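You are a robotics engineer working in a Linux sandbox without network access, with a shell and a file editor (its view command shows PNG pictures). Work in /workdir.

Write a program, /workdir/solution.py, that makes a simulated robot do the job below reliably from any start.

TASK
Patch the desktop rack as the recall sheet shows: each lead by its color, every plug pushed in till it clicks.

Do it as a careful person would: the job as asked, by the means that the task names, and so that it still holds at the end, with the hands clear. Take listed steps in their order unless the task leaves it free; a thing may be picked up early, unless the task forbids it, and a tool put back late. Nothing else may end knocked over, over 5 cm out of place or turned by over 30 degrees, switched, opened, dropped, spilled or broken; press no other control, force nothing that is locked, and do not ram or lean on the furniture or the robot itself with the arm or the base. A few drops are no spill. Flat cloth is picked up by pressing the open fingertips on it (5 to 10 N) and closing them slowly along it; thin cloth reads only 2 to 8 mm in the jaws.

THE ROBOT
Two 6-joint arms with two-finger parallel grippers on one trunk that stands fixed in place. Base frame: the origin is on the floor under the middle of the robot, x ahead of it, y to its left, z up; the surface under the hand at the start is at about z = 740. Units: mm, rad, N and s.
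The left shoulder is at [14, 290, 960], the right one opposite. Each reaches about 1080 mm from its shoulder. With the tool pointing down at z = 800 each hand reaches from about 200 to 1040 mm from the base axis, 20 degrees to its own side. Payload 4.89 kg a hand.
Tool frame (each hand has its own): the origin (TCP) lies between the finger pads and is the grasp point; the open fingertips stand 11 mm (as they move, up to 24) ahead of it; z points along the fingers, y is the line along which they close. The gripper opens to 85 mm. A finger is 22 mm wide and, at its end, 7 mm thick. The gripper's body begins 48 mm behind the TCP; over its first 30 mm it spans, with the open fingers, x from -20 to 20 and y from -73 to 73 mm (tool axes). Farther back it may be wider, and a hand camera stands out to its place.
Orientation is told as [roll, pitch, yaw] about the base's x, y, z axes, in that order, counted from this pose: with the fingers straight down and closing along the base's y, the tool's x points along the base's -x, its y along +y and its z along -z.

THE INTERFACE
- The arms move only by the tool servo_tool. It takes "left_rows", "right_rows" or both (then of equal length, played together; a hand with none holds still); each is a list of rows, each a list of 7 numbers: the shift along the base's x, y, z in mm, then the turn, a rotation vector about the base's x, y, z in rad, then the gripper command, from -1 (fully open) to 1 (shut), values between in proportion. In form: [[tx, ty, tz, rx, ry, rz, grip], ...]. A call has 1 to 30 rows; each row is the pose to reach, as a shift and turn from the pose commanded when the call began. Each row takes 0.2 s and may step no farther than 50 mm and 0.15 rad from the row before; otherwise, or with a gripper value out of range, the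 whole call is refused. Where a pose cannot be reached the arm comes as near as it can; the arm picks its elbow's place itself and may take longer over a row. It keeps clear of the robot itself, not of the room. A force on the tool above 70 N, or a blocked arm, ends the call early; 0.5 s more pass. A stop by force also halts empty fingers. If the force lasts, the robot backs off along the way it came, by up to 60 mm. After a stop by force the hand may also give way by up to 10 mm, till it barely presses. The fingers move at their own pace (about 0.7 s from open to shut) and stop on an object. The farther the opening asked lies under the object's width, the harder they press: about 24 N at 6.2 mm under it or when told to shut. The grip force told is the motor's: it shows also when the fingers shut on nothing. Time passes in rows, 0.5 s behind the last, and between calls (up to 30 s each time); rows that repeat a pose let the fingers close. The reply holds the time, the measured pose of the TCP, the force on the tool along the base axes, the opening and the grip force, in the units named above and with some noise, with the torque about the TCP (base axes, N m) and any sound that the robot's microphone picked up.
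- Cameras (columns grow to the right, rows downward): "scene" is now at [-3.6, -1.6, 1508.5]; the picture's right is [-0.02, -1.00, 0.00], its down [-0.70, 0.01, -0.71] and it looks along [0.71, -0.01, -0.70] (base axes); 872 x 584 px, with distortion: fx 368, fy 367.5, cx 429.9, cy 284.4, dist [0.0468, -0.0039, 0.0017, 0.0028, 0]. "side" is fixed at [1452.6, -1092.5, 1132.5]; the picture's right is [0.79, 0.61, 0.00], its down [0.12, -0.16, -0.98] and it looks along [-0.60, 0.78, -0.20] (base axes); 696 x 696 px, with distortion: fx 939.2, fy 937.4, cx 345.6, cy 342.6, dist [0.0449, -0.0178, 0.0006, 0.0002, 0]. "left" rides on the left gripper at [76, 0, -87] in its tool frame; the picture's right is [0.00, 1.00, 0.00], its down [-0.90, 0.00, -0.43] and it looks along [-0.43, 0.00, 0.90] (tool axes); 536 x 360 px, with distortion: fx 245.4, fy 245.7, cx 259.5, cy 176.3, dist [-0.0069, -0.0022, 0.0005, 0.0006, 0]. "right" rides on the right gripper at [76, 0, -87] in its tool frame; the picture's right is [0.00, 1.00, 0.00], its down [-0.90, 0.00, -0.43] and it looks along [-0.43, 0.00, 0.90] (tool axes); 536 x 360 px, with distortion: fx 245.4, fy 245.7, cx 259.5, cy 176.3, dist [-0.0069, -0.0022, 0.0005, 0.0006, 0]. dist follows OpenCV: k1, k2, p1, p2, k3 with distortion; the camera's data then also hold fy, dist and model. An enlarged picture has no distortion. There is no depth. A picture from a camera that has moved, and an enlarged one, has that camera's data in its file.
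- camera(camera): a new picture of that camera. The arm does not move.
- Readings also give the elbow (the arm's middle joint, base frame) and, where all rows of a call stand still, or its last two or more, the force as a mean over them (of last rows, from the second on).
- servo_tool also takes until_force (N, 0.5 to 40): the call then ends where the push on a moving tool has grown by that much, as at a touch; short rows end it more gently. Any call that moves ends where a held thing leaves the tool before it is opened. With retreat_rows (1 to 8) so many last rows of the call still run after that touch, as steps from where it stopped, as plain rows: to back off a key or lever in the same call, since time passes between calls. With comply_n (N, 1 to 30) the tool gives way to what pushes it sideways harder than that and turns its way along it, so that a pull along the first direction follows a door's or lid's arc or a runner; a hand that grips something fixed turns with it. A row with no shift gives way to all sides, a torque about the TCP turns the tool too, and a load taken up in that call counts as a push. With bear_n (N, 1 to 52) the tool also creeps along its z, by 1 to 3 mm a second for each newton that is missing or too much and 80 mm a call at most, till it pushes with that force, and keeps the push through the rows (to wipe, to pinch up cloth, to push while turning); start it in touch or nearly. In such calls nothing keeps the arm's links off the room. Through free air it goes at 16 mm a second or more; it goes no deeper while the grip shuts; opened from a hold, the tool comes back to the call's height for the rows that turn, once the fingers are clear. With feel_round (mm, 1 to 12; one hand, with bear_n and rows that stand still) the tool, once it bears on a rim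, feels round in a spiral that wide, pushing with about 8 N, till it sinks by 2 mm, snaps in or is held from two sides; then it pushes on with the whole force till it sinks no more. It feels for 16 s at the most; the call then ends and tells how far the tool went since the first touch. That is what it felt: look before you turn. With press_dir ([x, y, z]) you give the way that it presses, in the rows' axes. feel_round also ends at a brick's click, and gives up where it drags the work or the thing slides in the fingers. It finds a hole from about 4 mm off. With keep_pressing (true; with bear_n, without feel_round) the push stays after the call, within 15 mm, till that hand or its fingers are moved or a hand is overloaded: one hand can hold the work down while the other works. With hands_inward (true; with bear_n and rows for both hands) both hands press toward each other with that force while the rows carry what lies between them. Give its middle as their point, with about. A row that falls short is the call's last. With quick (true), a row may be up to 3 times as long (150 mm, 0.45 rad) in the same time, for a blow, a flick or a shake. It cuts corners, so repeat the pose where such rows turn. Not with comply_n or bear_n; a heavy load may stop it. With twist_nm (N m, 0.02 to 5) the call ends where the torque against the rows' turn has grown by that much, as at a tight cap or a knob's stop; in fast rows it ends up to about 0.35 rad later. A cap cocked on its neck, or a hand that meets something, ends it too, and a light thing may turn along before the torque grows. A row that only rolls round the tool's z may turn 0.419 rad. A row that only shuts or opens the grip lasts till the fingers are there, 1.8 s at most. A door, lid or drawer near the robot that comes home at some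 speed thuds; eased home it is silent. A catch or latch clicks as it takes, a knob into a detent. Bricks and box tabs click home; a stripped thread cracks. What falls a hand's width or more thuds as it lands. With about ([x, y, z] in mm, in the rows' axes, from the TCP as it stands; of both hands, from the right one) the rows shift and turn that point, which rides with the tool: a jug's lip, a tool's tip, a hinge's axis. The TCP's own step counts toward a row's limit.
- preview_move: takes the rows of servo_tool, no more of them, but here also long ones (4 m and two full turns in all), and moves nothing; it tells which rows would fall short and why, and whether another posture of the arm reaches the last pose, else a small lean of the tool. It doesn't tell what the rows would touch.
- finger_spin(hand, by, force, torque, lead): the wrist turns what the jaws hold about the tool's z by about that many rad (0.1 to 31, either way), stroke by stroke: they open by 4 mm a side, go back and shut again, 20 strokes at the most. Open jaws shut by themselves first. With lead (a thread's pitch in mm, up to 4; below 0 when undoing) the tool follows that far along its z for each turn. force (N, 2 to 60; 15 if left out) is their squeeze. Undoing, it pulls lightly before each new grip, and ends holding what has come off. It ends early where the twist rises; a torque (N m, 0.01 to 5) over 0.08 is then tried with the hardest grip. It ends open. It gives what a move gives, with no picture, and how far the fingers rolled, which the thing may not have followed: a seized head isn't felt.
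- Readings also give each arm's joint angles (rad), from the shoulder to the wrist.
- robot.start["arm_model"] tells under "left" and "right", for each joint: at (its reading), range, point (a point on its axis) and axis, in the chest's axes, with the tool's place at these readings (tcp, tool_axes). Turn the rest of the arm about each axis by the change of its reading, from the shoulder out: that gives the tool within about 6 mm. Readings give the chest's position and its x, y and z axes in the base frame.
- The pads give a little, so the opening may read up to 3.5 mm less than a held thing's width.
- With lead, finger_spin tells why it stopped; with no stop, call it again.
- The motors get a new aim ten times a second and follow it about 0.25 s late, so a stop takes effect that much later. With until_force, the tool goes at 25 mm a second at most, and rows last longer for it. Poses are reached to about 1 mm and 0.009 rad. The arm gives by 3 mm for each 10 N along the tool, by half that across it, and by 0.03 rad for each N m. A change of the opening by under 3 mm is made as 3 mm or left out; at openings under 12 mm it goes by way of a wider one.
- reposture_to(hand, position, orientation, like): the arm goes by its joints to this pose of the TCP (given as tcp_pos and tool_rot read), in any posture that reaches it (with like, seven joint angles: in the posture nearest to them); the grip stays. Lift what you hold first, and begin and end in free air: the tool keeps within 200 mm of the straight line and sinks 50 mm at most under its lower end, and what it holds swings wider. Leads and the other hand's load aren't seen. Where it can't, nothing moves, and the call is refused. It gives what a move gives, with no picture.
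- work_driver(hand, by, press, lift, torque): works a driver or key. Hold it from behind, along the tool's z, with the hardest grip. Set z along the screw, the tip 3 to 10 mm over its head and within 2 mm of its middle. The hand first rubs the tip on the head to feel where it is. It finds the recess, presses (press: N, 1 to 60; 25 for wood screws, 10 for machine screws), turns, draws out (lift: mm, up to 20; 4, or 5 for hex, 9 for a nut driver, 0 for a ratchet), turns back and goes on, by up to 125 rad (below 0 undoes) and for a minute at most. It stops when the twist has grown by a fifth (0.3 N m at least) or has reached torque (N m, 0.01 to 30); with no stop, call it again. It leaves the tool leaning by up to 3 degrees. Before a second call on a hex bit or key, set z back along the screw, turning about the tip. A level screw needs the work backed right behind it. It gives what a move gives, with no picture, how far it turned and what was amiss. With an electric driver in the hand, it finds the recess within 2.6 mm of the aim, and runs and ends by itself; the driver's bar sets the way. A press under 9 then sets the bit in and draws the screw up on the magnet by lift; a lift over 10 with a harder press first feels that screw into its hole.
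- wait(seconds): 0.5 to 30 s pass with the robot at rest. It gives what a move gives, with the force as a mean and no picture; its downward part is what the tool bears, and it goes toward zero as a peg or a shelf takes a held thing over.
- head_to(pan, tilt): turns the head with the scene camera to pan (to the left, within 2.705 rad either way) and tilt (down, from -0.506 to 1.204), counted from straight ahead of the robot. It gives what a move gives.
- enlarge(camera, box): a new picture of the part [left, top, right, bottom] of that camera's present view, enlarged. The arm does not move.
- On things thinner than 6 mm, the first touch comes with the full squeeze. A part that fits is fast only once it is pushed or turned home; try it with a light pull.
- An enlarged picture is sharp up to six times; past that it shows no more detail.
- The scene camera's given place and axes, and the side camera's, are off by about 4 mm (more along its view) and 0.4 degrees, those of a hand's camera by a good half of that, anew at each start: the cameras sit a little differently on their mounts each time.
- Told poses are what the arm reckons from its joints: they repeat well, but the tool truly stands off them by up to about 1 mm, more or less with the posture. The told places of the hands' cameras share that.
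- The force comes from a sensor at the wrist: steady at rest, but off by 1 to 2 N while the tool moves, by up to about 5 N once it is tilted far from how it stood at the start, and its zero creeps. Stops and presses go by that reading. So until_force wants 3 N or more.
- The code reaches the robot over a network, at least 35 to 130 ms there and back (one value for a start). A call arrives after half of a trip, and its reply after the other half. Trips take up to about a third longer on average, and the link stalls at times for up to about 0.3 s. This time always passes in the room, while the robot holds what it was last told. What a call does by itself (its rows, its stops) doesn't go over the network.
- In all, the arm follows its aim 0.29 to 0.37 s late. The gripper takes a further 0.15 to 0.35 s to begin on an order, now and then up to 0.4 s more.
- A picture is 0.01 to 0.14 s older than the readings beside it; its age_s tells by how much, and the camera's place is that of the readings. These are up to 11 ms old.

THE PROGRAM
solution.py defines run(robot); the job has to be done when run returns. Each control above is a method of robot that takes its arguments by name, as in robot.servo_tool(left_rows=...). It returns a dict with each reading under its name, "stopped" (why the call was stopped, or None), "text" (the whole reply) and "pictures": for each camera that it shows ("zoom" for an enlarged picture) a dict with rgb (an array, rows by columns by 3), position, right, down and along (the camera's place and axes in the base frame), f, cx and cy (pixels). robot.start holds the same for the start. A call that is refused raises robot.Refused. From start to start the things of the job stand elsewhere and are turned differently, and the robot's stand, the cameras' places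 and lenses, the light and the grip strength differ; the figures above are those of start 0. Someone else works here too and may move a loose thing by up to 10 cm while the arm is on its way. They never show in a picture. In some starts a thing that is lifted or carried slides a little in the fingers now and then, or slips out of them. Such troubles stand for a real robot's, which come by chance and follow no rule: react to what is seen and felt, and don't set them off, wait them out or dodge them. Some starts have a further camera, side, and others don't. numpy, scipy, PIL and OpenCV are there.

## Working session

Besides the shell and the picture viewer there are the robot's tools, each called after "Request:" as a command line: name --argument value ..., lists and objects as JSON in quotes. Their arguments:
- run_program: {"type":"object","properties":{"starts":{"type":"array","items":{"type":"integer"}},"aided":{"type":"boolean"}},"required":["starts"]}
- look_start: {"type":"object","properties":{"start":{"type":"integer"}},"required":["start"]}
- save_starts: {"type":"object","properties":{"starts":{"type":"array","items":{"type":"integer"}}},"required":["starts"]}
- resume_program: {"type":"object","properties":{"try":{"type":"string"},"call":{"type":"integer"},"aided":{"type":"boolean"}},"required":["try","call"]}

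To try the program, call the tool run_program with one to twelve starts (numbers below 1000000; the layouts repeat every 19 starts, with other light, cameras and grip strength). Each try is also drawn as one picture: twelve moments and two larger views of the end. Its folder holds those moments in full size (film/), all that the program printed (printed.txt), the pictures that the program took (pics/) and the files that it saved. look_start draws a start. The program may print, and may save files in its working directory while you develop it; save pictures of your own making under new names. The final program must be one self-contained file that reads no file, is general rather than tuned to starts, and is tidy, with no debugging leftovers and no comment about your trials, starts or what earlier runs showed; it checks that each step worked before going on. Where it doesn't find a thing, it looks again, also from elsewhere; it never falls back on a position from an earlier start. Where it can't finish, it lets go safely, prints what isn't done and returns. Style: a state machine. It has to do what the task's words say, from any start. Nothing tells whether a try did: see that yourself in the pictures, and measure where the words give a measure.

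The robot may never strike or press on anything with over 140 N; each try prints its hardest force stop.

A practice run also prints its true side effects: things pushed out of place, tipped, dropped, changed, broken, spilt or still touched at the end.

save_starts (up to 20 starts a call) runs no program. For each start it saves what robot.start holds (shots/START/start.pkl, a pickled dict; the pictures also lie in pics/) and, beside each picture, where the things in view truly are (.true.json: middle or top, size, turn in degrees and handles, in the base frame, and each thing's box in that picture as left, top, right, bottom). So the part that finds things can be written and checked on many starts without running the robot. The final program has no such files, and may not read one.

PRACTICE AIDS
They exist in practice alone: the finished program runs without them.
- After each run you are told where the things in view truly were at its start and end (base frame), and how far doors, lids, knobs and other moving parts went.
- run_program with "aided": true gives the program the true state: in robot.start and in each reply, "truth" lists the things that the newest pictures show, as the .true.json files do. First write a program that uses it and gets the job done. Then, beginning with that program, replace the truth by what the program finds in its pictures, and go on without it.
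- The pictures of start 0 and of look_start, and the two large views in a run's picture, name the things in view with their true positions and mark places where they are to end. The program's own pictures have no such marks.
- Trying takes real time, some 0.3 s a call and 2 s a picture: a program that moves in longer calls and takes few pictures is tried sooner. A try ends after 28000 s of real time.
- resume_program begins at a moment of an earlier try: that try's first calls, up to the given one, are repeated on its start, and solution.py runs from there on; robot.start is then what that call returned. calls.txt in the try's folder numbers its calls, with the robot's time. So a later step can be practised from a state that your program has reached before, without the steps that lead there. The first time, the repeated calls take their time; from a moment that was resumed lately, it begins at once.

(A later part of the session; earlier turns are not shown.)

Request:
run_program --starts '[4,1,8,7,5,22]' --aided true

```text
start 4: the program crashed; ended at 20 s after 10 calls; force stops 0; side effects: none; picture: runs/009_start4/film.png
truly, at the start (base frame, mm): red lead middle [980.0, -143.0, 748.0]; red plug middle [855.0, -163.0, 751.0], turned 90.0 degrees; red plug middle [855.0, -123.0, 751.0], turned 90.0 degrees; yellow lead middle [981.0, -219.0, 748.0]; yellow plug middle [856.0, -239.0, 751.0], turned 90.0 degrees; yellow plug middle [855.0, -199.0, 751.0], turned 90.0 degrees; green lead middle [981.0, -295.0, 748.0]; green plug middle [856.0, -315.0, 751.0], turned 90.0 degrees; green plug middle [856.0, -275.0, 751.0], turned 90.0 degrees; white lead middle [974.0, 375.0, 748.0]; white plug middle [849.0, 355.0, 751.0], turned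 90.0 degrees; white plug middle [849.0, 395.0, 751.0], turned 90.0 degrees; blue lead middle [974.0, 475.0, 748.0]; blue plug middle [849.0, 455.0, 751.0], turned 90.0 degrees; blue plug middle [849.0, 495.0, 751.0], turned 90.0 degrees; recall sheet middle [675.0, 100.0, 873.0], turned 90.0 degrees
truly, at the end (base frame, mm): red lead middle [980.0, -143.0, 748.0]; red plug middle [855.0, -163.0, 751.0], turned 90.0 degrees; red plug middle [855.0, -123.0, 751.0], turned 90.0 degrees; yellow lead middle [981.0, -219.0, 748.0]; yellow plug middle [856.0, -239.0, 751.0], turned 90.0 degrees; yellow plug middle [855.0, -199.0, 751.0], turned 90.0 degrees; green lead middle [981.0, -295.0, 748.0]; green plug middle [856.0, -315.0, 751.0], turned 90.0 degrees; green plug middle [856.0, -275.0, 751.0], turned 90.0 degrees; white lead middle [974.0, 375.0, 748.0]; white plug middle [849.0, 355.0, 751.0], turned 90.0 degrees; white plug middle [849.0, 395.0, 751.0], turned 90.0 degrees; blue lead middle [974.0, 475.0, 748.0]; blue plug middle [849.0, 455.0, 751.0], turned 90.0 degrees; blue plug middle [849.0, 495.0, 751.0], turned 90.0 degrees; desktop rack middle [840.0, 100.0, 786.0], turned 90.0 degrees
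Traceback (most recent call last):
  File "solution.py", line 527, in run
    print('sheet view',best[0],best[2:])
                       ~~~~^^^
TypeError: 'NoneType' object is not subscriptable

start 1: the program ran to its end; ended at 127 s after 89 calls; force stops 0; side effects: none; picture: runs/009_start1/film.png
truly, at the start (base frame, mm): red lead middle [927.0, -360.0, 748.0]; red plug middle [802.0, -381.0, 751.0], turned 90.0 degrees; red plug middle [802.0, -341.0, 751.0], turned 91.0 degrees; yellow lead middle [928.0, -436.0, 748.0]; yellow plug middle [803.0, -457.0, 751.0], turned 90.0 degrees; yellow plug middle [802.0, -417.0, 751.0], turned 90.0 degrees; green lead middle [928.0, -512.0, 748.0]; green plug middle [803.0, -533.0, 751.0], turned 90.0 degrees; green plug middle [803.0, -493.0, 751.0], turned 90.0 degrees; white lead middle [924.0, 175.0, 748.0]; white plug middle [799.0, 155.0, 751.0], turned 90.0 degrees; white plug middle [799.0, 195.0, 751.0], turned 90.0 degrees; blue lead middle [924.0, 275.0, 748.0]; blue plug middle [799.0, 255.0, 751.0], turned 90.0 degrees; blue plug middle [799.0, 295.0, 751.0], turned 90.0 degrees; recall sheet middle [624.0, -105.0, 873.0], turned 90.0 degrees
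truly, at the end (base frame, mm): red lead middle [927.0, -360.0, 748.0]; red plug middle [802.0, -381.0, 751.0], turned 91.0 degrees; red plug middle [802.0, -341.0, 751.0], turned 91.0 degrees; yellow lead middle [971.0, -291.0, 760.0]; yellow plug middle [860.0, -404.0, 752.0], turned 121.0 degrees; yellow plug middle [850.0, -222.0, 784.0], turned 90.0 degrees; green lead middle [928.0, -512.0, 748.0]; green plug middle [803.0, -533.0, 751.0], turned 90.0 degrees; green plug middle [803.0, -493.0, 751.0], turned 91.0 degrees; white lead middle [924.0, 174.0, 748.0]; white plug middle [799.0, 155.0, 751.0], turned 90.0 degrees; white plug middle [799.0, 195.0, 751.0], turned 90.0 degrees; blue lead middle [974.0, 121.0, 760.0]; blue plug middle [849.0, 58.0, 784.0], turned 90.0 degrees; blue plug middle [866.0, 234.0, 752.0], turned 58.0 degrees; teal t-shirt middle [660.0, 490.0, 767.0], its own corners (two of the hem, then the upper outer ends) [[637.0, 541.0, 748.0], [666.0, 486.0, 747.0], [598.0, 458.0, 746.0], [775.0, 534.0, 746.0]], the middle of its top edge [695.0, 445.0, 747.0], 22% lying open
sheet view 0.0012928887758332731 (np.float64(150.0), 120, -60, 1120, 0.25)
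blue pushed 36.60000000000002 [14.8 -1.6 -1.5] True 8.0 19.104130741470954
yellow pushed 36.10000000000002 [15.   1.2 -1.6] True 0.0 56.84318681209186

start 8: the program crashed; ended at 22 s after 13 calls; force stops 0; side effects: none; picture: runs/009_start8/film.png
truly, at the start (base frame, mm): red lead middle [977.0, -259.0, 748.0]; red plug middle [852.0, -276.0, 751.0], turned 89.0 degrees; red plug middle [853.0, -236.0, 751.0], turned 89.0 degrees; yellow lead middle [975.0, -335.0, 748.0]; yellow plug middle [850.0, -352.0, 751.0], turned 89.0 degrees; yellow plug middle [851.0, -312.0, 751.0], turned 89.0 degrees; green lead middle [973.0, -411.0, 748.0]; green plug middle [848.0, -428.0, 751.0], turned 89.0 degrees; green plug middle [849.0, -388.0, 751.0], turned 89.0 degrees; white lead middle [974.0, 275.0, 748.0]; white plug middle [849.0, 255.0, 751.0], turned 90.0 degrees; white plug middle [849.0, 295.0, 751.0], turned 90.0 degrees; blue lead middle [974.0, 375.0, 748.0]; blue plug middle [849.0, 355.0, 751.0], turned 90.0 degrees; blue plug middle [849.0, 395.0, 751.0], turned 90.0 degrees; recall sheet middle [675.0, 0.0, 873.0], turned 90.0 degrees
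truly, at the end (base frame, mm): red lead middle [977.0, -259.0, 748.0]; red plug middle [852.0, -276.0, 751.0], turned 89.0 degrees; red plug middle [853.0, -236.0, 751.0], turned 89.0 degrees; yellow lead middle [975.0, -335.0, 748.0]; yellow plug middle [850.0, -352.0, 751.0], turned 89.0 degrees; yellow plug middle [851.0, -312.0, 751.0], turned 89.0 degrees; green lead middle [973.0, -411.0, 748.0]; green plug middle [848.0, -428.0, 751.0], turned 89.0 degrees; green plug middle [849.0, -388.0, 751.0], turned 89.0 degrees; white lead middle [974.0, 275.0, 748.0]; white plug middle [849.0, 255.0, 751.0], turned 90.0 degrees; white plug middle [849.0, 295.0, 751.0], turned 90.0 degrees; blue lead middle [974.0, 375.0, 748.0]; blue plug middle [849.0, 355.0, 751.0], turned 90.0 degrees; blue plug middle [849.0, 395.0, 751.0], turned 90.0 degrees; recall sheet middle [675.0, 0.0, 873.0], turned 90.0 degrees
Traceback (most recent call last):
  File "solution.py", line 527, in run
    print('sheet view',best[0],best[2:])
                       ~~~~^^^
TypeError: 'NoneType' object is not subscriptable

start 7: the program ran to its end; ended at 134 s after 97 calls; force stops 0; side effects: none; picture: runs/009_start7/film.png
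truly, at the start (base frame, mm): red lead middle [870.0, -308.0, 748.0]; red plug middle [745.0, -326.0, 751.0], turned 89.0 degrees; red plug middle [746.0, -286.0, 751.0], turned 89.0 degrees; yellow lead middle [869.0, -385.0, 748.0]; yellow plug middle [744.0, -402.0, 751.0], turned 89.0 degrees; yellow plug middle [744.0, -362.0, 751.0], turned 89.0 degrees; green lead middle [867.0, -461.0, 748.0]; green plug middle [742.0, -478.0, 751.0], turned 89.0 degrees; green plug middle [743.0, -438.0, 751.0], turned 89.0 degrees; white lead middle [874.0, 225.0, 748.0]; white plug middle [749.0, 205.0, 751.0], turned 90.0 degrees; white plug middle [749.0, 245.0, 751.0], turned 90.0 degrees; blue lead middle [874.0, 325.0, 748.0]; blue plug middle [749.0, 305.0, 751.0], turned 90.0 degrees; blue plug middle [749.0, 345.0, 751.0], turned 90.0 degrees; recall sheet middle [575.0, -50.0, 873.0], turned 90.0 degrees
truly, at the end (base frame, mm): red lead middle [876.0, -322.0, 750.0]; red plug middle [745.0, -325.0, 751.0], turned 86.0 degrees; red plug middle [762.0, -274.0, 751.0], turned 80.0 degrees; yellow lead middle [869.0, -385.0, 748.0]; yellow plug middle [744.0, -402.0, 751.0], turned 89.0 degrees; yellow plug middle [744.0, -362.0, 751.0], turned 89.0 degrees; green lead middle [867.0, -461.0, 748.0]; green plug middle [742.0, -478.0, 751.0], turned 89.0 degrees; green plug middle [743.0, -438.0, 751.0], turned 89.0 degrees; white lead middle [874.0, 224.0, 748.0]; white plug middle [749.0, 205.0, 751.0], turned 90.0 degrees; white plug middle [749.0, 245.0, 751.0], turned 90.0 degrees; blue lead middle [877.0, 312.0, 748.0]; blue plug middle [752.0, 288.0, 751.0], turned 93.0 degrees; blue plug middle [754.0, 308.0, 751.0], turned 102.0 degrees; teal t-shirt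 middle [610.0, 540.0, 767.0], its own corners (two of the hem, then the upper outer ends) [[587.0, 591.0, 748.0], [616.0, 536.0, 747.0], [548.0, 508.0, 746.0], [725.0, 584.0, 746.0]], the middle of its top edge [645.0, 495.0, 747.0], 22% lying open
sheet view 0.001516300625104 (np.float64(-150.0), 120, 0, 1120, 0.25)
blue blocked 8.200000000000045
red blocked 8.0

start 5: the program ran to its end; ended at 132 s after 94 calls; force stops 0; side effects: none; picture: runs/009_start5/film.png
truly, at the start (base frame, mm): red lead middle [813.0, -203.0, 748.0]; red plug middle [689.0, -225.0, 751.0], turned 91.0 degrees; red plug middle [688.0, -185.0, 751.0], turned 91.0 degrees; yellow lead middle [815.0, -280.0, 748.0]; yellow plug middle [690.0, -301.0, 751.0], turned 91.0 degrees; yellow plug middle [689.0, -261.0, 751.0], turned 91.0 degrees; green lead middle [816.0, -356.0, 748.0]; green plug middle [691.0, -377.0, 751.0], turned 91.0 degrees; green plug middle [691.0, -337.0, 751.0], turned 91.0 degrees; white lead middle [824.0, 325.0, 748.0]; white plug middle [699.0, 305.0, 751.0], turned 90.0 degrees; white plug middle [699.0, 345.0, 751.0], turned 90.0 degrees; blue lead middle [824.0, 425.0, 748.0]; blue plug middle [699.0, 405.0, 751.0], turned 90.0 degrees; blue plug middle [699.0, 445.0, 751.0], turned 90.0 degrees; lead tray middle [785.0, 375.0, 745.0], turned 90.0 degrees
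truly, at the end (base frame, mm): red lead middle [813.0, -203.0, 748.0]; red plug middle [689.0, -225.0, 751.0], turned 91.0 degrees; red plug middle [688.0, -185.0, 751.0], turned 91.0 degrees; yellow lead middle [815.0, -274.0, 748.0]; yellow plug middle [691.0, -301.0, 751.0], turned 95.0 degrees; yellow plug middle [689.0, -261.0, 751.0], turned 91.0 degrees; green lead middle [813.0, -346.0, 749.0]; green plug middle [695.0, -322.0, 752.0], turned 72.0 degrees; green plug middle [691.0, -344.0, 752.0], turned 96.0 degrees; white lead middle [894.0, 211.0, 757.0]; white plug middle [765.0, 176.0, 784.0], turned 89.0 degrees; white plug middle [782.0, 288.0, 752.0], turned 71.0 degrees; blue lead middle [824.0, 425.0, 748.0]; blue plug middle [699.0, 405.0, 751.0], turned 90.0 degrees; blue plug middle [699.0, 445.0, 751.0], turned 90.0 degrees; teal t-shirt middle [560.0, 640.0, 767.0], its own corners (two of the hem, then the upper outer ends) [[537.0, 691.0, 748.0], [566.0, 636.0, 747.0], [498.0, 608.0, 746.0], [675.0, 684.0, 746.0]], the middle of its top edge [595.0, 595.0, 747.0], 22% lying open
sheet view 0.0015137013672278724 (np.float64(150.0), 120, 0, 1120, 0.25)
white pushed 35.48662924952164 [16.4  4.7 -3.4] False 0.0 125.47163533387368
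green blocked 7.197177714222032

start 22: the program ran to its end; ended at 136 s after 97 calls; force stops 0; side effects: none; picture: runs/009_start22/film.png
truly, at the start (base frame, mm): red lead middle [865.0, -305.0, 748.0]; red plug middle [744.0, -345.0, 751.0], turned 99.0 degrees; red plug middle [738.0, -305.0, 751.0], turned 99.0 degrees; yellow lead middle [877.0, -381.0, 748.0]; yellow plug middle [756.0, -420.0, 751.0], turned 99.0 degrees; yellow plug middle [750.0, -380.0, 751.0], turned 99.0 degrees; green lead middle [888.0, -456.0, 748.0]; green plug middle [768.0, -495.0, 751.0], turned 99.0 degrees; green plug middle [762.0, -455.0, 751.0], turned 99.0 degrees; white lead middle [879.0, 223.0, 748.0]; white plug middle [753.0, 206.0, 751.0], turned 89.0 degrees; white plug middle [754.0, 246.0, 751.0], turned 89.0 degrees; blue lead middle [881.0, 324.0, 748.0]; blue plug middle [756.0, 306.0, 751.0], turned 89.0 degrees; blue plug middle [756.0, 346.0, 751.0], turned 89.0 degrees; recall sheet middle [575.0, -50.0, 873.0], turned 90.0 degrees
truly, at the end (base frame, mm): red lead middle [864.0, -306.0, 748.0]; red plug middle [744.0, -345.0, 751.0], turned 99.0 degrees; red plug middle [738.0, -306.0, 751.0], turned 99.0 degrees; yellow lead middle [876.0, -373.0, 748.0]; yellow plug middle [757.0, -420.0, 751.0], turned 106.0 degrees; yellow plug middle [750.0, -381.0, 751.0], turned 100.0 degrees; green lead middle [919.0, -245.0, 760.0]; green plug middle [860.0, -424.0, 752.0], turned 155.0 degrees; green plug middle [799.0, -138.0, 784.0], turned 90.0 degrees; white lead middle [879.0, 223.0, 748.0]; white plug middle [753.0, 206.0, 751.0], turned 89.0 degrees; white plug middle [754.0, 246.0, 751.0], turned 90.0 degrees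; blue lead middle [878.0, 316.0, 749.0]; blue plug middle [757.0, 305.0, 752.0], turned 87.0 degrees; blue plug middle [766.0, 270.0, 752.0], turned 121.0 degrees; teal t-shirt middle [610.0, 540.0, 767.0], its own corners (two of the hem, then the upper outer ends) [[587.0, 591.0, 748.0], [616.0, 536.0, 747.0], [548.0, 508.0, 746.0], [725.0, 584.0, 746.0]], the middle of its top edge [645.0, 495.0, 747.0], 22% lying open
sheet view 0.001517124176162634 (np.float64(-150.0), 120, 0, 1120, 0.25)
blue blocked 8.399999999999977
green pushed 37.700000000000045 [12.1 -0.8 -3.1] True 0.0 81.14422094096153
```

```bash
cd /workdir && ls -la . src runs && cat build.py && cat src/a_geometry.py
```

```text
.:
total 92
drwxr-xr-x  8 agent agent  4096 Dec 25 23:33 .
drwxr-xr-x 22 root  root   4096 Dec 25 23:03 ..
-rw-r--r--  1 agent agent   318 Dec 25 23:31 build.py
-rw-r--r--  1 agent agent  1401 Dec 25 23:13 dev.py
-rw-r--r--  1 agent agent  5171 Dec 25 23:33 exp_data.py
-rw-r--r--  1 agent agent  1837 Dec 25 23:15 lib0.py
-rw-r--r--  1 agent agent   844 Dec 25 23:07 mont.py
drwxr-xr-x  2 agent agent  4096 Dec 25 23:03 pics
drwxr-xr-x 19 agent agent  4096 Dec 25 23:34 runs
drwxr-xr-x 21 agent agent  4096 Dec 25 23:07 shots
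-rw-r--r--  1 agent agent   502 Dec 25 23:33 showlog.py
-rw-r--r--  1 agent agent 26059 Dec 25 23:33 solution.py
drwxr-xr-x  2 agent agent  4096 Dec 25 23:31 src
drwxr-xr-x  3 agent agent  4096 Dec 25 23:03 start0
drwxr-xr-x  2 agent agent  4096 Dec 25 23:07 view

runs:
total 76
drwxr-xr-x 19 agent agent 4096 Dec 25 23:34 .
drwxr-xr-x  8 agent agent 4096 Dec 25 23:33 ..
drwxr-xr-x  4 agent agent 4096 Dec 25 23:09 002_start0
drwxr-xr-x  4 agent agent 4096 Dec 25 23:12 003_start0
drwxr-xr-x  4 agent agent 4096 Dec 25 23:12 003_start12
drwxr-xr-x  4 agent agent 4096 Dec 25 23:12 003_start4
drwxr-xr-x  4 agent agent 4096 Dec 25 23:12 003_start8
drwxr-xr-x  4 agent agent 4096 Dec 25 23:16 004_start0
drwxr-xr-x  4 agent agent 4096 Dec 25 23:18 005_start0
drwxr-xr-x  4 agent agent 4096 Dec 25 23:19 006_start0
drwxr-xr-x  4 agent agent 4096 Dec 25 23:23 007_start0
drwxr-xr-x  4 agent agent 4096 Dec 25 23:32 008_start0
drwxr-xr-x  4 agent agent 4096 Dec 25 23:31 008_start4
drwxr-xr-x  4 agent agent 4096 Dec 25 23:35 009_start1
drwxr-xr-x  4 agent agent 4096 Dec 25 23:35 009_start22
drwxr-xr-x  4 agent agent 4096 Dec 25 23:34 009_start4
drwxr-xr-x  4 agent agent 4096 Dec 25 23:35 009_start5
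drwxr-xr-x  4 agent agent 4096 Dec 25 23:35 009_start7
drwxr-xr-x  4 agent agent 4096 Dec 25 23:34 009_start8

src:
total 32
drwxr-xr-x 2 agent agent  4096 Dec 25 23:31 .
drwxr-xr-x 8 agent agent  4096 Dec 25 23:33 ..
-rw-r--r-- 1 agent agent 10137 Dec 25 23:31 a_geometry.py
-rw-r--r-- 1 agent agent  3169 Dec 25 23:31 b_picture.py
-rw-r--r-- 1 agent agent  7576 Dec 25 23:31 d_hand.py
import sys,glob
parts=sorted(f for f in glob.glob('/workdir/src/[a-y]_*.py'))
src='\n\n'.join(open(f).read().strip('\n')+'\n' for f in parts)
for extra in sys.argv[1:]:
    src+='\n\n'+open(extra).read()
open('/workdir/solution.py','w').write(src)
compile(src,'solution.py','exec')
print(len(src.split('\n')),'lines')
"""Patch a desktop rack as its recall sheet shows.

Lengths are in mm, angles in rad and forces in N, all in the robot's base frame.
"""
import itertools
from dataclasses import dataclass, field
from functools import lru_cache

import cv2
import numpy as np
from scipy import ndimage
from scipy.optimize import least_squares
from scipy.spatial import cKDTree
from scipy.spatial.transform import Rotation

# ---------------------------------------------------------------- shapes of the things

DESK_Z = 740.0

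# Rack frame: origin under its middle, x out of the jack face, y along the row of jacks.
RACK_FRONT, RACK_END, RACK_TOP, KNOB_TOP = 55.0, 180.0, 83.0, 93.0
JACK_HEIGHT = 44.0
JACK_Y = -157.5 + 35.0 * np.arange(10)
PANEL_BOUNDS = np.array([-175.0, -140.0, -70.0, 0.0, 70.0, 175.0])

# Plug frame: origin where the pin leaves the barrel, the axis runs back toward the cable.
PIN, PIN_R = 30.0, 3.17
BARREL, BARREL_R = 32.0, 6.5
PLUG_REAR = 42.0

# Sheet frame: origin under the lower edge of its face, x the way it faces, y along the edge.
SHEET_HALF, SHEET_LENGTH, SHEET_LEAN = 210.0, 297.0, np.radians(27.0)

HANDS = ("left", "right")
SIDE = {"left": 1.0, "right": -1.0}
OTHER = {"left": "right", "right": "left"}
X, Y, Z = np.eye(3)
DOWN = np.diag([-1.0, 1.0, -1.0])


# ---------------------------------------------------------------- geometry

def unit(v):
    v = np.asarray(v, float)
    return v / np.linalg.norm(v, axis=-1, keepdims=True)


def turn(vector):
    return Rotation.from_rotvec(vector).as_matrix()


def turn_between(start, end):
    return Rotation.from_matrix(end @ start.T).as_rotvec()


@dataclass
class Pose:
    """A rigid frame: its origin p and its axes as the columns of R."""
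    p: np.ndarray
    R: np.ndarray

    def to_world(self, points):
        return np.asarray(points, float) @ self.R.T + self.p

    def to_local(self, points):
        return (np.asarray(points, float) - self.p) @ self.R

    def shifted(self, shift):
        return Pose(self.p + shift, self.R)

    def toward(self, other, part):
        return Pose(self.p + part * (other.p - self.p), turn(part * turn_between(self.R, other.R)) @ self.R)


@dataclass
class Plug:
    """A plug's origin and the direction from its tip to its cable."""
    p: np.ndarray
    axis: np.ndarray

    def at(self, along):
        return self.p + np.multiply.outer(along, self.axis)

    def out_of(self, frame):
        return Plug(frame.to_world(self.p), frame.R @ self.axis)

    def into(self, frame):
        return Plug(frame.to_local(self.p), frame.R.T @ self.axis)

    def frame(self, up=Z):
        """Axes like those of a hand that reaches down to the plug, the camera over the tip."""
        z = -unit(up - (up @ self.axis) * self.axis)
        return Pose(self.p, np.column_stack([-self.axis, np.cross(z, -self.axis), z]))


def upright(x, y, z, yaw):
    return Pose(np.array([x, y, z], float), turn(yaw * Z))


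def holding_pose(plug, held, roll):
    """The tool pose that brings a plug lying at `held` in the tool to `plug`, rolled about its axis."""
    target = turn(roll * plug.axis) @ plug.frame().R
    R = target @ held.frame(-Z).R.T
    return Pose(plug.p - R @ held.p, R)


def box_distance(points, centre, half):
    d = np.abs(points - centre) - half
    return np.linalg.norm(np.maximum(d, 0), axis=-1) + np.minimum(d.max(axis=-1), 0)


def segment_distance(points, a, b):
    t = np.clip((points - a) @ (b - a) / ((b - a) @ (b - a)), 0, 1)
    return np.linalg.norm(points - a - t[..., None] * (b - a), axis=-1)


# ---------------------------------------------------------------- the robot's shape and reach

FINGER_HALF, FINGER_THICK = 11.0, 7.0


def knuckle(width):
    """(y, z) of the joint that carries a finger, in the tool frame."""
    y = width / 2 + 7.7
    return np.array([y, -77.5 + np.sqrt(57.5 ** 2 - (y - 13.2) ** 2)])


def fingertip_z(width):
    return knuckle(width)[1] + 44.4


@lru_cache(maxsize=None)
def gripper_parts(width):
    """Points on the skin of each convex part of the gripper, in the tool frame; the camera comes last."""
    joint = knuckle(width)
    outer = joint + [18.0, -6.5]
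    swing = np.radians(33.3) - np.arcsin((joint[0] - 13.2) / 57.5)
    crank = np.array([30.6, -83.5]) + 31.7 * np.array([np.cos(swing), np.sin(swing)])
    root = np.array([13.2, -77.5])
    pad, back = width / 2 + 3.5, width / 2 + 10.5
    bars = [((pad, joint[1] + 10), (pad, joint[1] + 40.9), 3.5, FINGER_HALF, FINGER_HALF),
            ((back, joint[1]), (back, joint[1] + 34), 3.5, 7.5, 7.5),
            (joint, (joint + root) / 2, 6.5, 14.0, 19.5), ((joint + root) / 2, root, 6.5, 19.5, 19.5),
            (joint, outer, 6.5, 13.5, 13.5), (outer, crank, 6.5, 13.5, 13.5),
            (crank, (30.6, -83.5), 7.0, 13.5, 13.5)]
    parts = []
    for (a, b, r, half_a, half_b), side in itertools.product(bars, (-1, 1)):
        a, b = np.array([half_a, *a]), np.array([half_b, *b])
        spine = np.linspace(a, b, int(np.linalg.norm(b - a) / 5) + 2)
        rim = [(1, 1), (1, -1), (-1, 1), (-1, -1)] if r < 5 else [(1, 0), (-1, 0), (0, 1), (0, -1)]
        parts.append(np.vstack([(spine + [0, r * dy, r * dz]) * [face, side, 1]
                                for dy, dz in rim for face in (-1, 1)]))
    ring = np.linspace(0, 2 * np.pi, 16, endpoint=False)
    body = np.array([(np.interp(-z, [50, 102], [17, 39]) * np.cos(a),
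                      np.interp(-z, [50, 85, 102], [22, 43, 39]) * np.sin(a), z)
                     for z in np.arange(-50.0, -205.0, -13.0) for a in ring])
    lattice = np.array(list(itertools.product((-1, 0, 1), repeat=3)), float)
    housing = lattice * [13, 16, 19] + [-50, 0, -103]
    camera = (14 * lattice) @ turn(-0.445 * Y).T + [83, 0, -101]
    return parts + [body[:64], np.vstack([body[64:], housing, camera])]


@lru_cache(maxsize=None)
def gripper_points(width):
    return np.vstack(gripper_parts(width))


class Kinematics:
    """Where an arm's links lie for a tool pose, in the elbow-up posture that it starts in."""
    SPARE_REACH, MAX_TWIST = 8.0, 2.95

    def __init__(self, start, hand):
        model = start["arm_model"][hand]
        chest = Pose(np.array(start["chest position"]), np.array(start["chest axes"]).T)
        base, shoulder, _, elbow, wrist, bend, flange = chest.to_world(model["point"])
        across = chest.R @ unit(model["axis"][1])
        tool_z = chest.R @ unit(model["axis"][6])
        centre = flange + ((bend - flange) @ tool_z) * tool_z
        self.base = np.array([*base[:2], shoulder[2]])
        self.offsets = [(point - base) @ across for point in (shoulder, elbow, bend)]
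        self.upper = np.linalg.norm(np.cross(elbow - shoulder, across))
        self.fore = np.linalg.norm(np.cross(wrist - elbow, across))
        self.neck = np.linalg.norm(centre - bend)
        self.tool = np.linalg.norm(chest.to_world(model["tcp"]) - centre)

    def posture(self, pose):
        """Reach to spare, the last joint's angle and the links as spheres (centres, radii)."""
        upper_side, fore_side, wrist_side = self.offsets
        z = pose.R[:, 2]
        centre = pose.p - self.tool * z
        v = centre - self.base
        heading = np.arctan2(v[1], v[0]) - np.arcsin(np.clip(wrist_side / np.hypot(v[0], v[1]), -1, 1))
        ahead = np.array([np.cos(heading), np.sin(heading), 0])
        across = np.array([-ahead[1], ahead[0], 0])
        neck = unit(np.cross(z, across))
        bend = centre - self.neck * neck
        out, up = (bend - self.base) @ ahead, bend[2] - self.base[2]
        span = np.hypot(out, up)
        rise = np.arctan2(up, out) + np.arccos(np.clip(
            (self.upper ** 2 + span ** 2 - self.fore ** 2) / (2 * self.upper * span), -1, 1))
        elbow = self.base + self.upper * (np.cos(rise) * ahead + np.sin(rise) * Z)
        wrist = bend + (fore_side - wrist_side) * across
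        inward = np.sign(wrist_side) * across
        links = [(self.base + upper_side * across, elbow + upper_side * across, 55),
                 (elbow + upper_side * across + 20 * inward, elbow, 62),
                 (elbow + fore_side * across, wrist, 42), (wrist - 20 * inward, bend, 45),
                 (bend - 20 * neck, centre, 45), (centre - 20 * z, centre + 60 * z, 45)]
        t = np.linspace(0, 1, 14)[:, None]
        spheres = np.vstack([a + t * (b - a) for a, b, _ in links])
        radii = np.repeat([r for _, _, r in links], len(t))
        twist = np.arctan2(np.cross(neck, pose.R[:, 0]) @ z, -neck @ pose.R[:, 0])
        return self.upper + self.fore - span, twist, spheres, radii

    def spare(self, pose):
        reach, twist = self.posture(pose)[:2]
        return reach - self.SPARE_REACH if abs(twist) < self.MAX_TWIST else -100.0


@dataclass
class Desk:
    """What is known of the things on the desk."""
    rack: Pose = None
    sheet: Pose = None
    seated: dict = field(default_factory=dict)

    def jack(self, index, gap=0.0):
        """A plug that stands `gap` short of home in that jack."""
        return Plug(self.rack.to_world([RACK_FRONT + gap, JACK_Y[index], JACK_HEIGHT]), self.rack.R[:, 0])

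    def sheet_face(self):
        """The sheet's face: x out of it, y along its lower edge, z up along it."""
        return Pose(self.sheet.p, self.sheet.R @ turn(-SHEET_LEAN * Y))

    def rack_distance(self, points):
        local = self.rack.to_local(points)
        return np.minimum(box_distance(local, [0, 0, RACK_TOP / 2], [RACK_FRONT, RACK_END, RACK_TOP / 2]),
                          box_distance(local, [-7, 0, RACK_TOP], [8, 166, KNOB_TOP - RACK_TOP]))

    def sheet_distance(self, points):
        board = box_distance(self.sheet_face().to_local(points),
                             [-3, 0, SHEET_LENGTH / 2], [3, SHEET_HALF, SHEET_LENGTH / 2])
        return np.minimum(board, box_distance(self.sheet.to_local(points), [-140, 0, 80], [55, 180, 80]))

    def seated_distance(self, points, skip=None):
        plugs = [self.jack(index) for index in self.seated if index != skip]
        return min((segment_distance(points, plug.p, plug.at(BARREL)).min() - BARREL_R for plug in plugs),
                   default=np.inf)
```

```bash
cd /workdir && cat src/b_picture.py src/d_hand.py
```

```text
# ---------------------------------------------------------------- pictures

class Picture:
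    """A picture with its camera; `covered` marks what the camera's own gripper hides."""

    def __init__(self, data, correction=0.0, tool=None, width=0.0):
        self.rgb = np.ascontiguousarray(data["rgb"][..., :3], np.float32)
        self.camera = Pose(np.asarray(data["position"], float) + correction,
                           np.column_stack([data["right"], data["down"], data["along"]]))
        self.focal = np.array([data["f"], data.get("fy", data["f"])])
        self.centre = np.array([data["cx"], data["cy"]])
        self.dist = data.get("dist")
        self.size = np.array(self.rgb.shape[1::-1])
        self.tool = tool
        self.covered = np.zeros(self.rgb.shape[:2], np.uint8)
        if tool is not None:
            for part in gripper_parts(round(width))[:-1]:
                pixels = np.clip(self.project(tool.to_world(part)), -4000, 4000)
                cv2.fillConvexPoly(self.covered, cv2.convexHull(np.rint(pixels).astype(np.int32)), 1)
            grow = 2 * int(self.focal[0] / 200) + 1
            self.covered = cv2.dilate(self.covered, np.ones((grow, grow), np.uint8))

    def project(self, points):
        local = self.camera.to_local(points)
        depth = np.maximum(local[..., 2], 1e-3)
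        x, y = local[..., 0] / depth, local[..., 1] / depth
        if self.dist is not None:
            k1, k2, p1, p2, k3 = self.dist
            r2 = np.minimum(x * x + y * y, 3.0)
            gain = 1 + r2 * (k1 + r2 * (k2 + r2 * k3))
            x, y = (x * gain + 2 * p1 * x * y + p2 * (r2 + 2 * x * x),
                    y * gain + 2 * p2 * x * y + p1 * (r2 + 2 * y * y))
        return np.stack([x, y], axis=-1) * self.focal + self.centre

    def shows(self, pixels, masked=True):
        inside = np.all((pixels >= 1) & (pixels <= self.size - 2), axis=-1)
        if not masked:
            return inside
        index = np.rint(np.clip(pixels, 0, self.size - 1)).astype(int)
        return inside & (self.covered[index[..., 1], index[..., 0]] == 0)

    def colours(self, pixels):
        """The colours at a two-dimensional array of pixel places."""
        pixels = np.clip(pixels, -10, 5000).astype(np.float32)
        return cv2.remap(self.rgb, pixels[..., 0], pixels[..., 1], cv2.INTER_LINEAR, borderMode=cv2.BORDER_REPLICATE)

    def flatten(self, frame, xs, ys):
        """The picture laid onto the frame's x-y plane (rows along x), and where it is seen."""
        grid = np.stack([*np.meshgrid(xs, ys, indexing="ij"), np.zeros((len(xs), len(ys)))], axis=-1)
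        pixels = self.project(frame.to_world(grid))
        return self.colours(pixels), self.shows(pixels)

    def box_round(self, points, margin=8.0):
        """The smallest box of the picture's own shape that holds the points."""
        pixels = self.project(points)
        low, high = pixels.min(axis=0) - margin, pixels.max(axis=0) + margin
        size = self.size * np.clip(((high - low) / self.size).max(), 1 / 6, 1)
        low = np.clip((low + high - size) / 2, 0, self.size - size)
        return [int(round(v)) for v in (*low, *(low + size))]
# ---------------------------------------------------------------- one hand

class Setback(Exception):
    """A step did not work out; the job goes on from looking again."""


class Link:
    """The robot and its latest readings."""

    def __init__(self, robot):
        self.robot = robot
        self.readings = dict(robot.start)

    def call(self, control, **arguments):
        reply = getattr(self.robot, control)(**arguments)
        self.readings.update(reply)
        return reply


class Hand:
    """An arm with its gripper and its camera."""

    def __init__(self, link, name):
        self.link, self.name, self.side = link, name, SIDE[name]
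        self.arm = Kinematics(link.robot.start, name)
        self.opening = 85.0
        self.held = None
        self.camera_error = np.zeros(3)
        self.white = np.ones(3)
        self.lens = Picture(link.robot.start["pictures"][name])
        self.mount = Pose(self.pose.to_local(self.lens.camera.p), self.pose.R.T @ self.lens.camera.R)

    @property
    def pose(self):
        turned = Rotation.from_euler("xyz", self.link.readings[f"{self.name}_tool_rot"]).as_matrix()
        return Pose(np.array(self.link.readings[f"{self.name}_tcp_pos"], float), turned @ DOWN)

    @property
    def width(self):
        return self.link.readings[f"{self.name}_width"]

    @property
    def force(self):
        return np.array(self.link.readings[f"{self.name}_contact_force"], float)

    def play(self, poses, **options):
        """One call through poses that are counted from where the tool stands."""
        start, grip = self.pose, float(np.clip(1 - self.opening / 42.5, -1, 1))
        rows = [[*map(float, pose.p - start.p), *map(float, turn_between(start.R, pose.R)), grip] for pose in poses]
        return self.link.call("servo_tool", **{f"{self.name}_rows": rows}, **options)

    def follow(self, corners, step=30.0, **options):
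        """Move through the corners; returns why the move was stopped, or None."""
        poses = list(path_through([self.pose, *corners], step, 0.12))
        while poses:
            start = self.pose
            count = 1
            while (count < min(len(poses), 30)
                   and np.linalg.norm(turn_between(start.R, poses[count].R)) < 2.4):
                count += 1
            lead_in = list(path_through([start, poses[0]], 45.0, 0.14))[:-1]
            count = max(1, min(count, 30 - len(lead_in)))
            stopped = self.play((lead_in + poses[:count])[:30], **options)["stopped"]
            if stopped:
                return stopped
            poses = poses[count:]
        return None

    def settle(self, target, point=np.zeros(3), within=0.35, tries=4):
        """Correct the pose until the tool's `point` stands where it would at the target."""
        for _ in range(tries):
            miss = target.to_world(point) - self.pose.to_world(point)
            slant = np.linalg.norm(turn_between(self.pose.R, target.R))
            if np.linalg.norm(miss) < within and slant < 0.015:
                return
            self.follow([target if slant >= 0.015 else self.pose.shifted(miss)], step=10.0)

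    def open_to(self, opening):
        self.opening = opening
        self.play([self.pose] * 3)

    def look(self, points=None):
        """A picture from this hand's camera, enlarged round the points if any are given."""
        if points is None:
            data = self.link.call("camera", camera=self.name)["pictures"][self.name]
        else:
            box = self.view_from(self.pose).box_round(points)
            data = self.link.call("enlarge", camera=self.name, box=box)["pictures"]["zoom"]
        picture = Picture(data, self.pose.R @ self.camera_error, self.pose, self.width)
        picture.rgb /= self.white.astype(np.float32)
        return picture

    def view_from(self, pose):
        """The camera as it would stand with the tool at that pose."""
        self.lens.camera = Pose(pose.to_world(self.mount.p + self.camera_error), pose.R @ self.mount.R)
        return self.lens

    def skin(self, width=None):
        """Points on the gripper and on the plug that it holds, in the tool frame."""
        points = gripper_points(round(self.width if width is None else width))
        if self.held is None:
            return points
        spine = self.held.at(np.arange(-PIN, PLUG_REAR, 6.0))
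        return np.vstack([points, spine + PIN_R * Z])


def path_through(corners, step, turn_step):
    for a, b in zip(corners, corners[1:]):
        count = int(np.ceil(max(np.linalg.norm(b.p - a.p) / step,
                                np.linalg.norm(turn_between(a.R, b.R)) / turn_step, 1)))
        for k in range(1, count + 1):
            yield a.toward(b, k / count)


# ---------------------------------------------------------------- ways through the room

def room_at(hand, desk, pose, skin):
    """How much room the hand and its arm have at a pose; below 0 where it is out of reach."""
    reach, twist, spheres, radii = hand.arm.posture(pose)
    if reach < hand.arm.SPARE_REACH / 2 or abs(twist) > hand.arm.MAX_TWIST + 0.05:
        return -100.0
    points = pose.to_world(skin)
    return min(desk.rack_distance(points).min(), desk.seated_distance(points), points[:, 2].min() - DESK_Z,
               desk.sheet_distance(points).min() - 8, (desk.sheet_distance(spheres) - radii).min() - 4)


def within_reach(hand, pose):
    """The pose, leant outward as far as it takes to reach it."""
    outward = unit((pose.p - hand.arm.base) * [1, 1, 0])
    for lean in np.arange(0, 0.85, 0.04):
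        leant = Pose(pose.p, turn(lean * np.cross(outward, Z)) @ pose.R)
        if hand.arm.posture(leant)[0] > hand.arm.SPARE_REACH + 4:
            return leant
    return pose


def room_along(hand, desk, corners, skin, enough):
    """The least room along a way, counted up to `enough`."""
    least, last = enough, hand.arm.posture(corners[0])[1]
    for pose in path_through(corners, 12.0, 0.1):
        twist = hand.arm.posture(pose)[1]
        if abs(twist - last) > 1.0:
            return -100.0
        last = twist
        least = min(least, room_at(hand, desk, pose, skin))
        if least < 0:
            break
    return least


def find_way(hand, desk, start, goal, margin=12.0):
    """Corners of a clear way to the goal: straight if that will do, else over the things."""
    skin = hand.skin()
    enough = max(1.0, min(margin, room_at(hand, desk, start, skin) - 1, room_at(hand, desk, goal, skin) - 1))
    ways = [[goal]]
    for height in (0, 835, 870, 930, 1000, 1070, 1130):
        height = max(height, start.p[2], goal.p[2])
        up, over = (within_reach(hand, Pose(np.array([*pose.p[:2], height]), pose.R)) for pose in (start, goal))
        level = within_reach(hand, Pose((up.p + over.p) / 2, DOWN))
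        elbows = [within_reach(hand, Pose(np.array([a.p[0], b.p[1], height]), up.toward(over, 0.5).R))
                  for a, b in ((up, over), (over, up))]
        ways += [[up, over, goal], [up, level, over, goal]] + [[up, corner, over, goal] for corner in elbows]
    rooms = []
    for way in ways:
        rooms.append(room_along(hand, desk, [start, *way], skin, enough))
        if rooms[-1] >= enough:
            return way
    if max(rooms) < min(enough, 4.0):
        raise Setback("no clear way for the arm")
    return ways[int(np.argmax(rooms))]


def travel(hand, desk, goal, step=30.0, **options):
    stopped = hand.follow(find_way(hand, desk, hand.pose, goal), step, **options)
    if stopped:
        raise Setback(f"the {hand.name} hand was stopped on its way")
```

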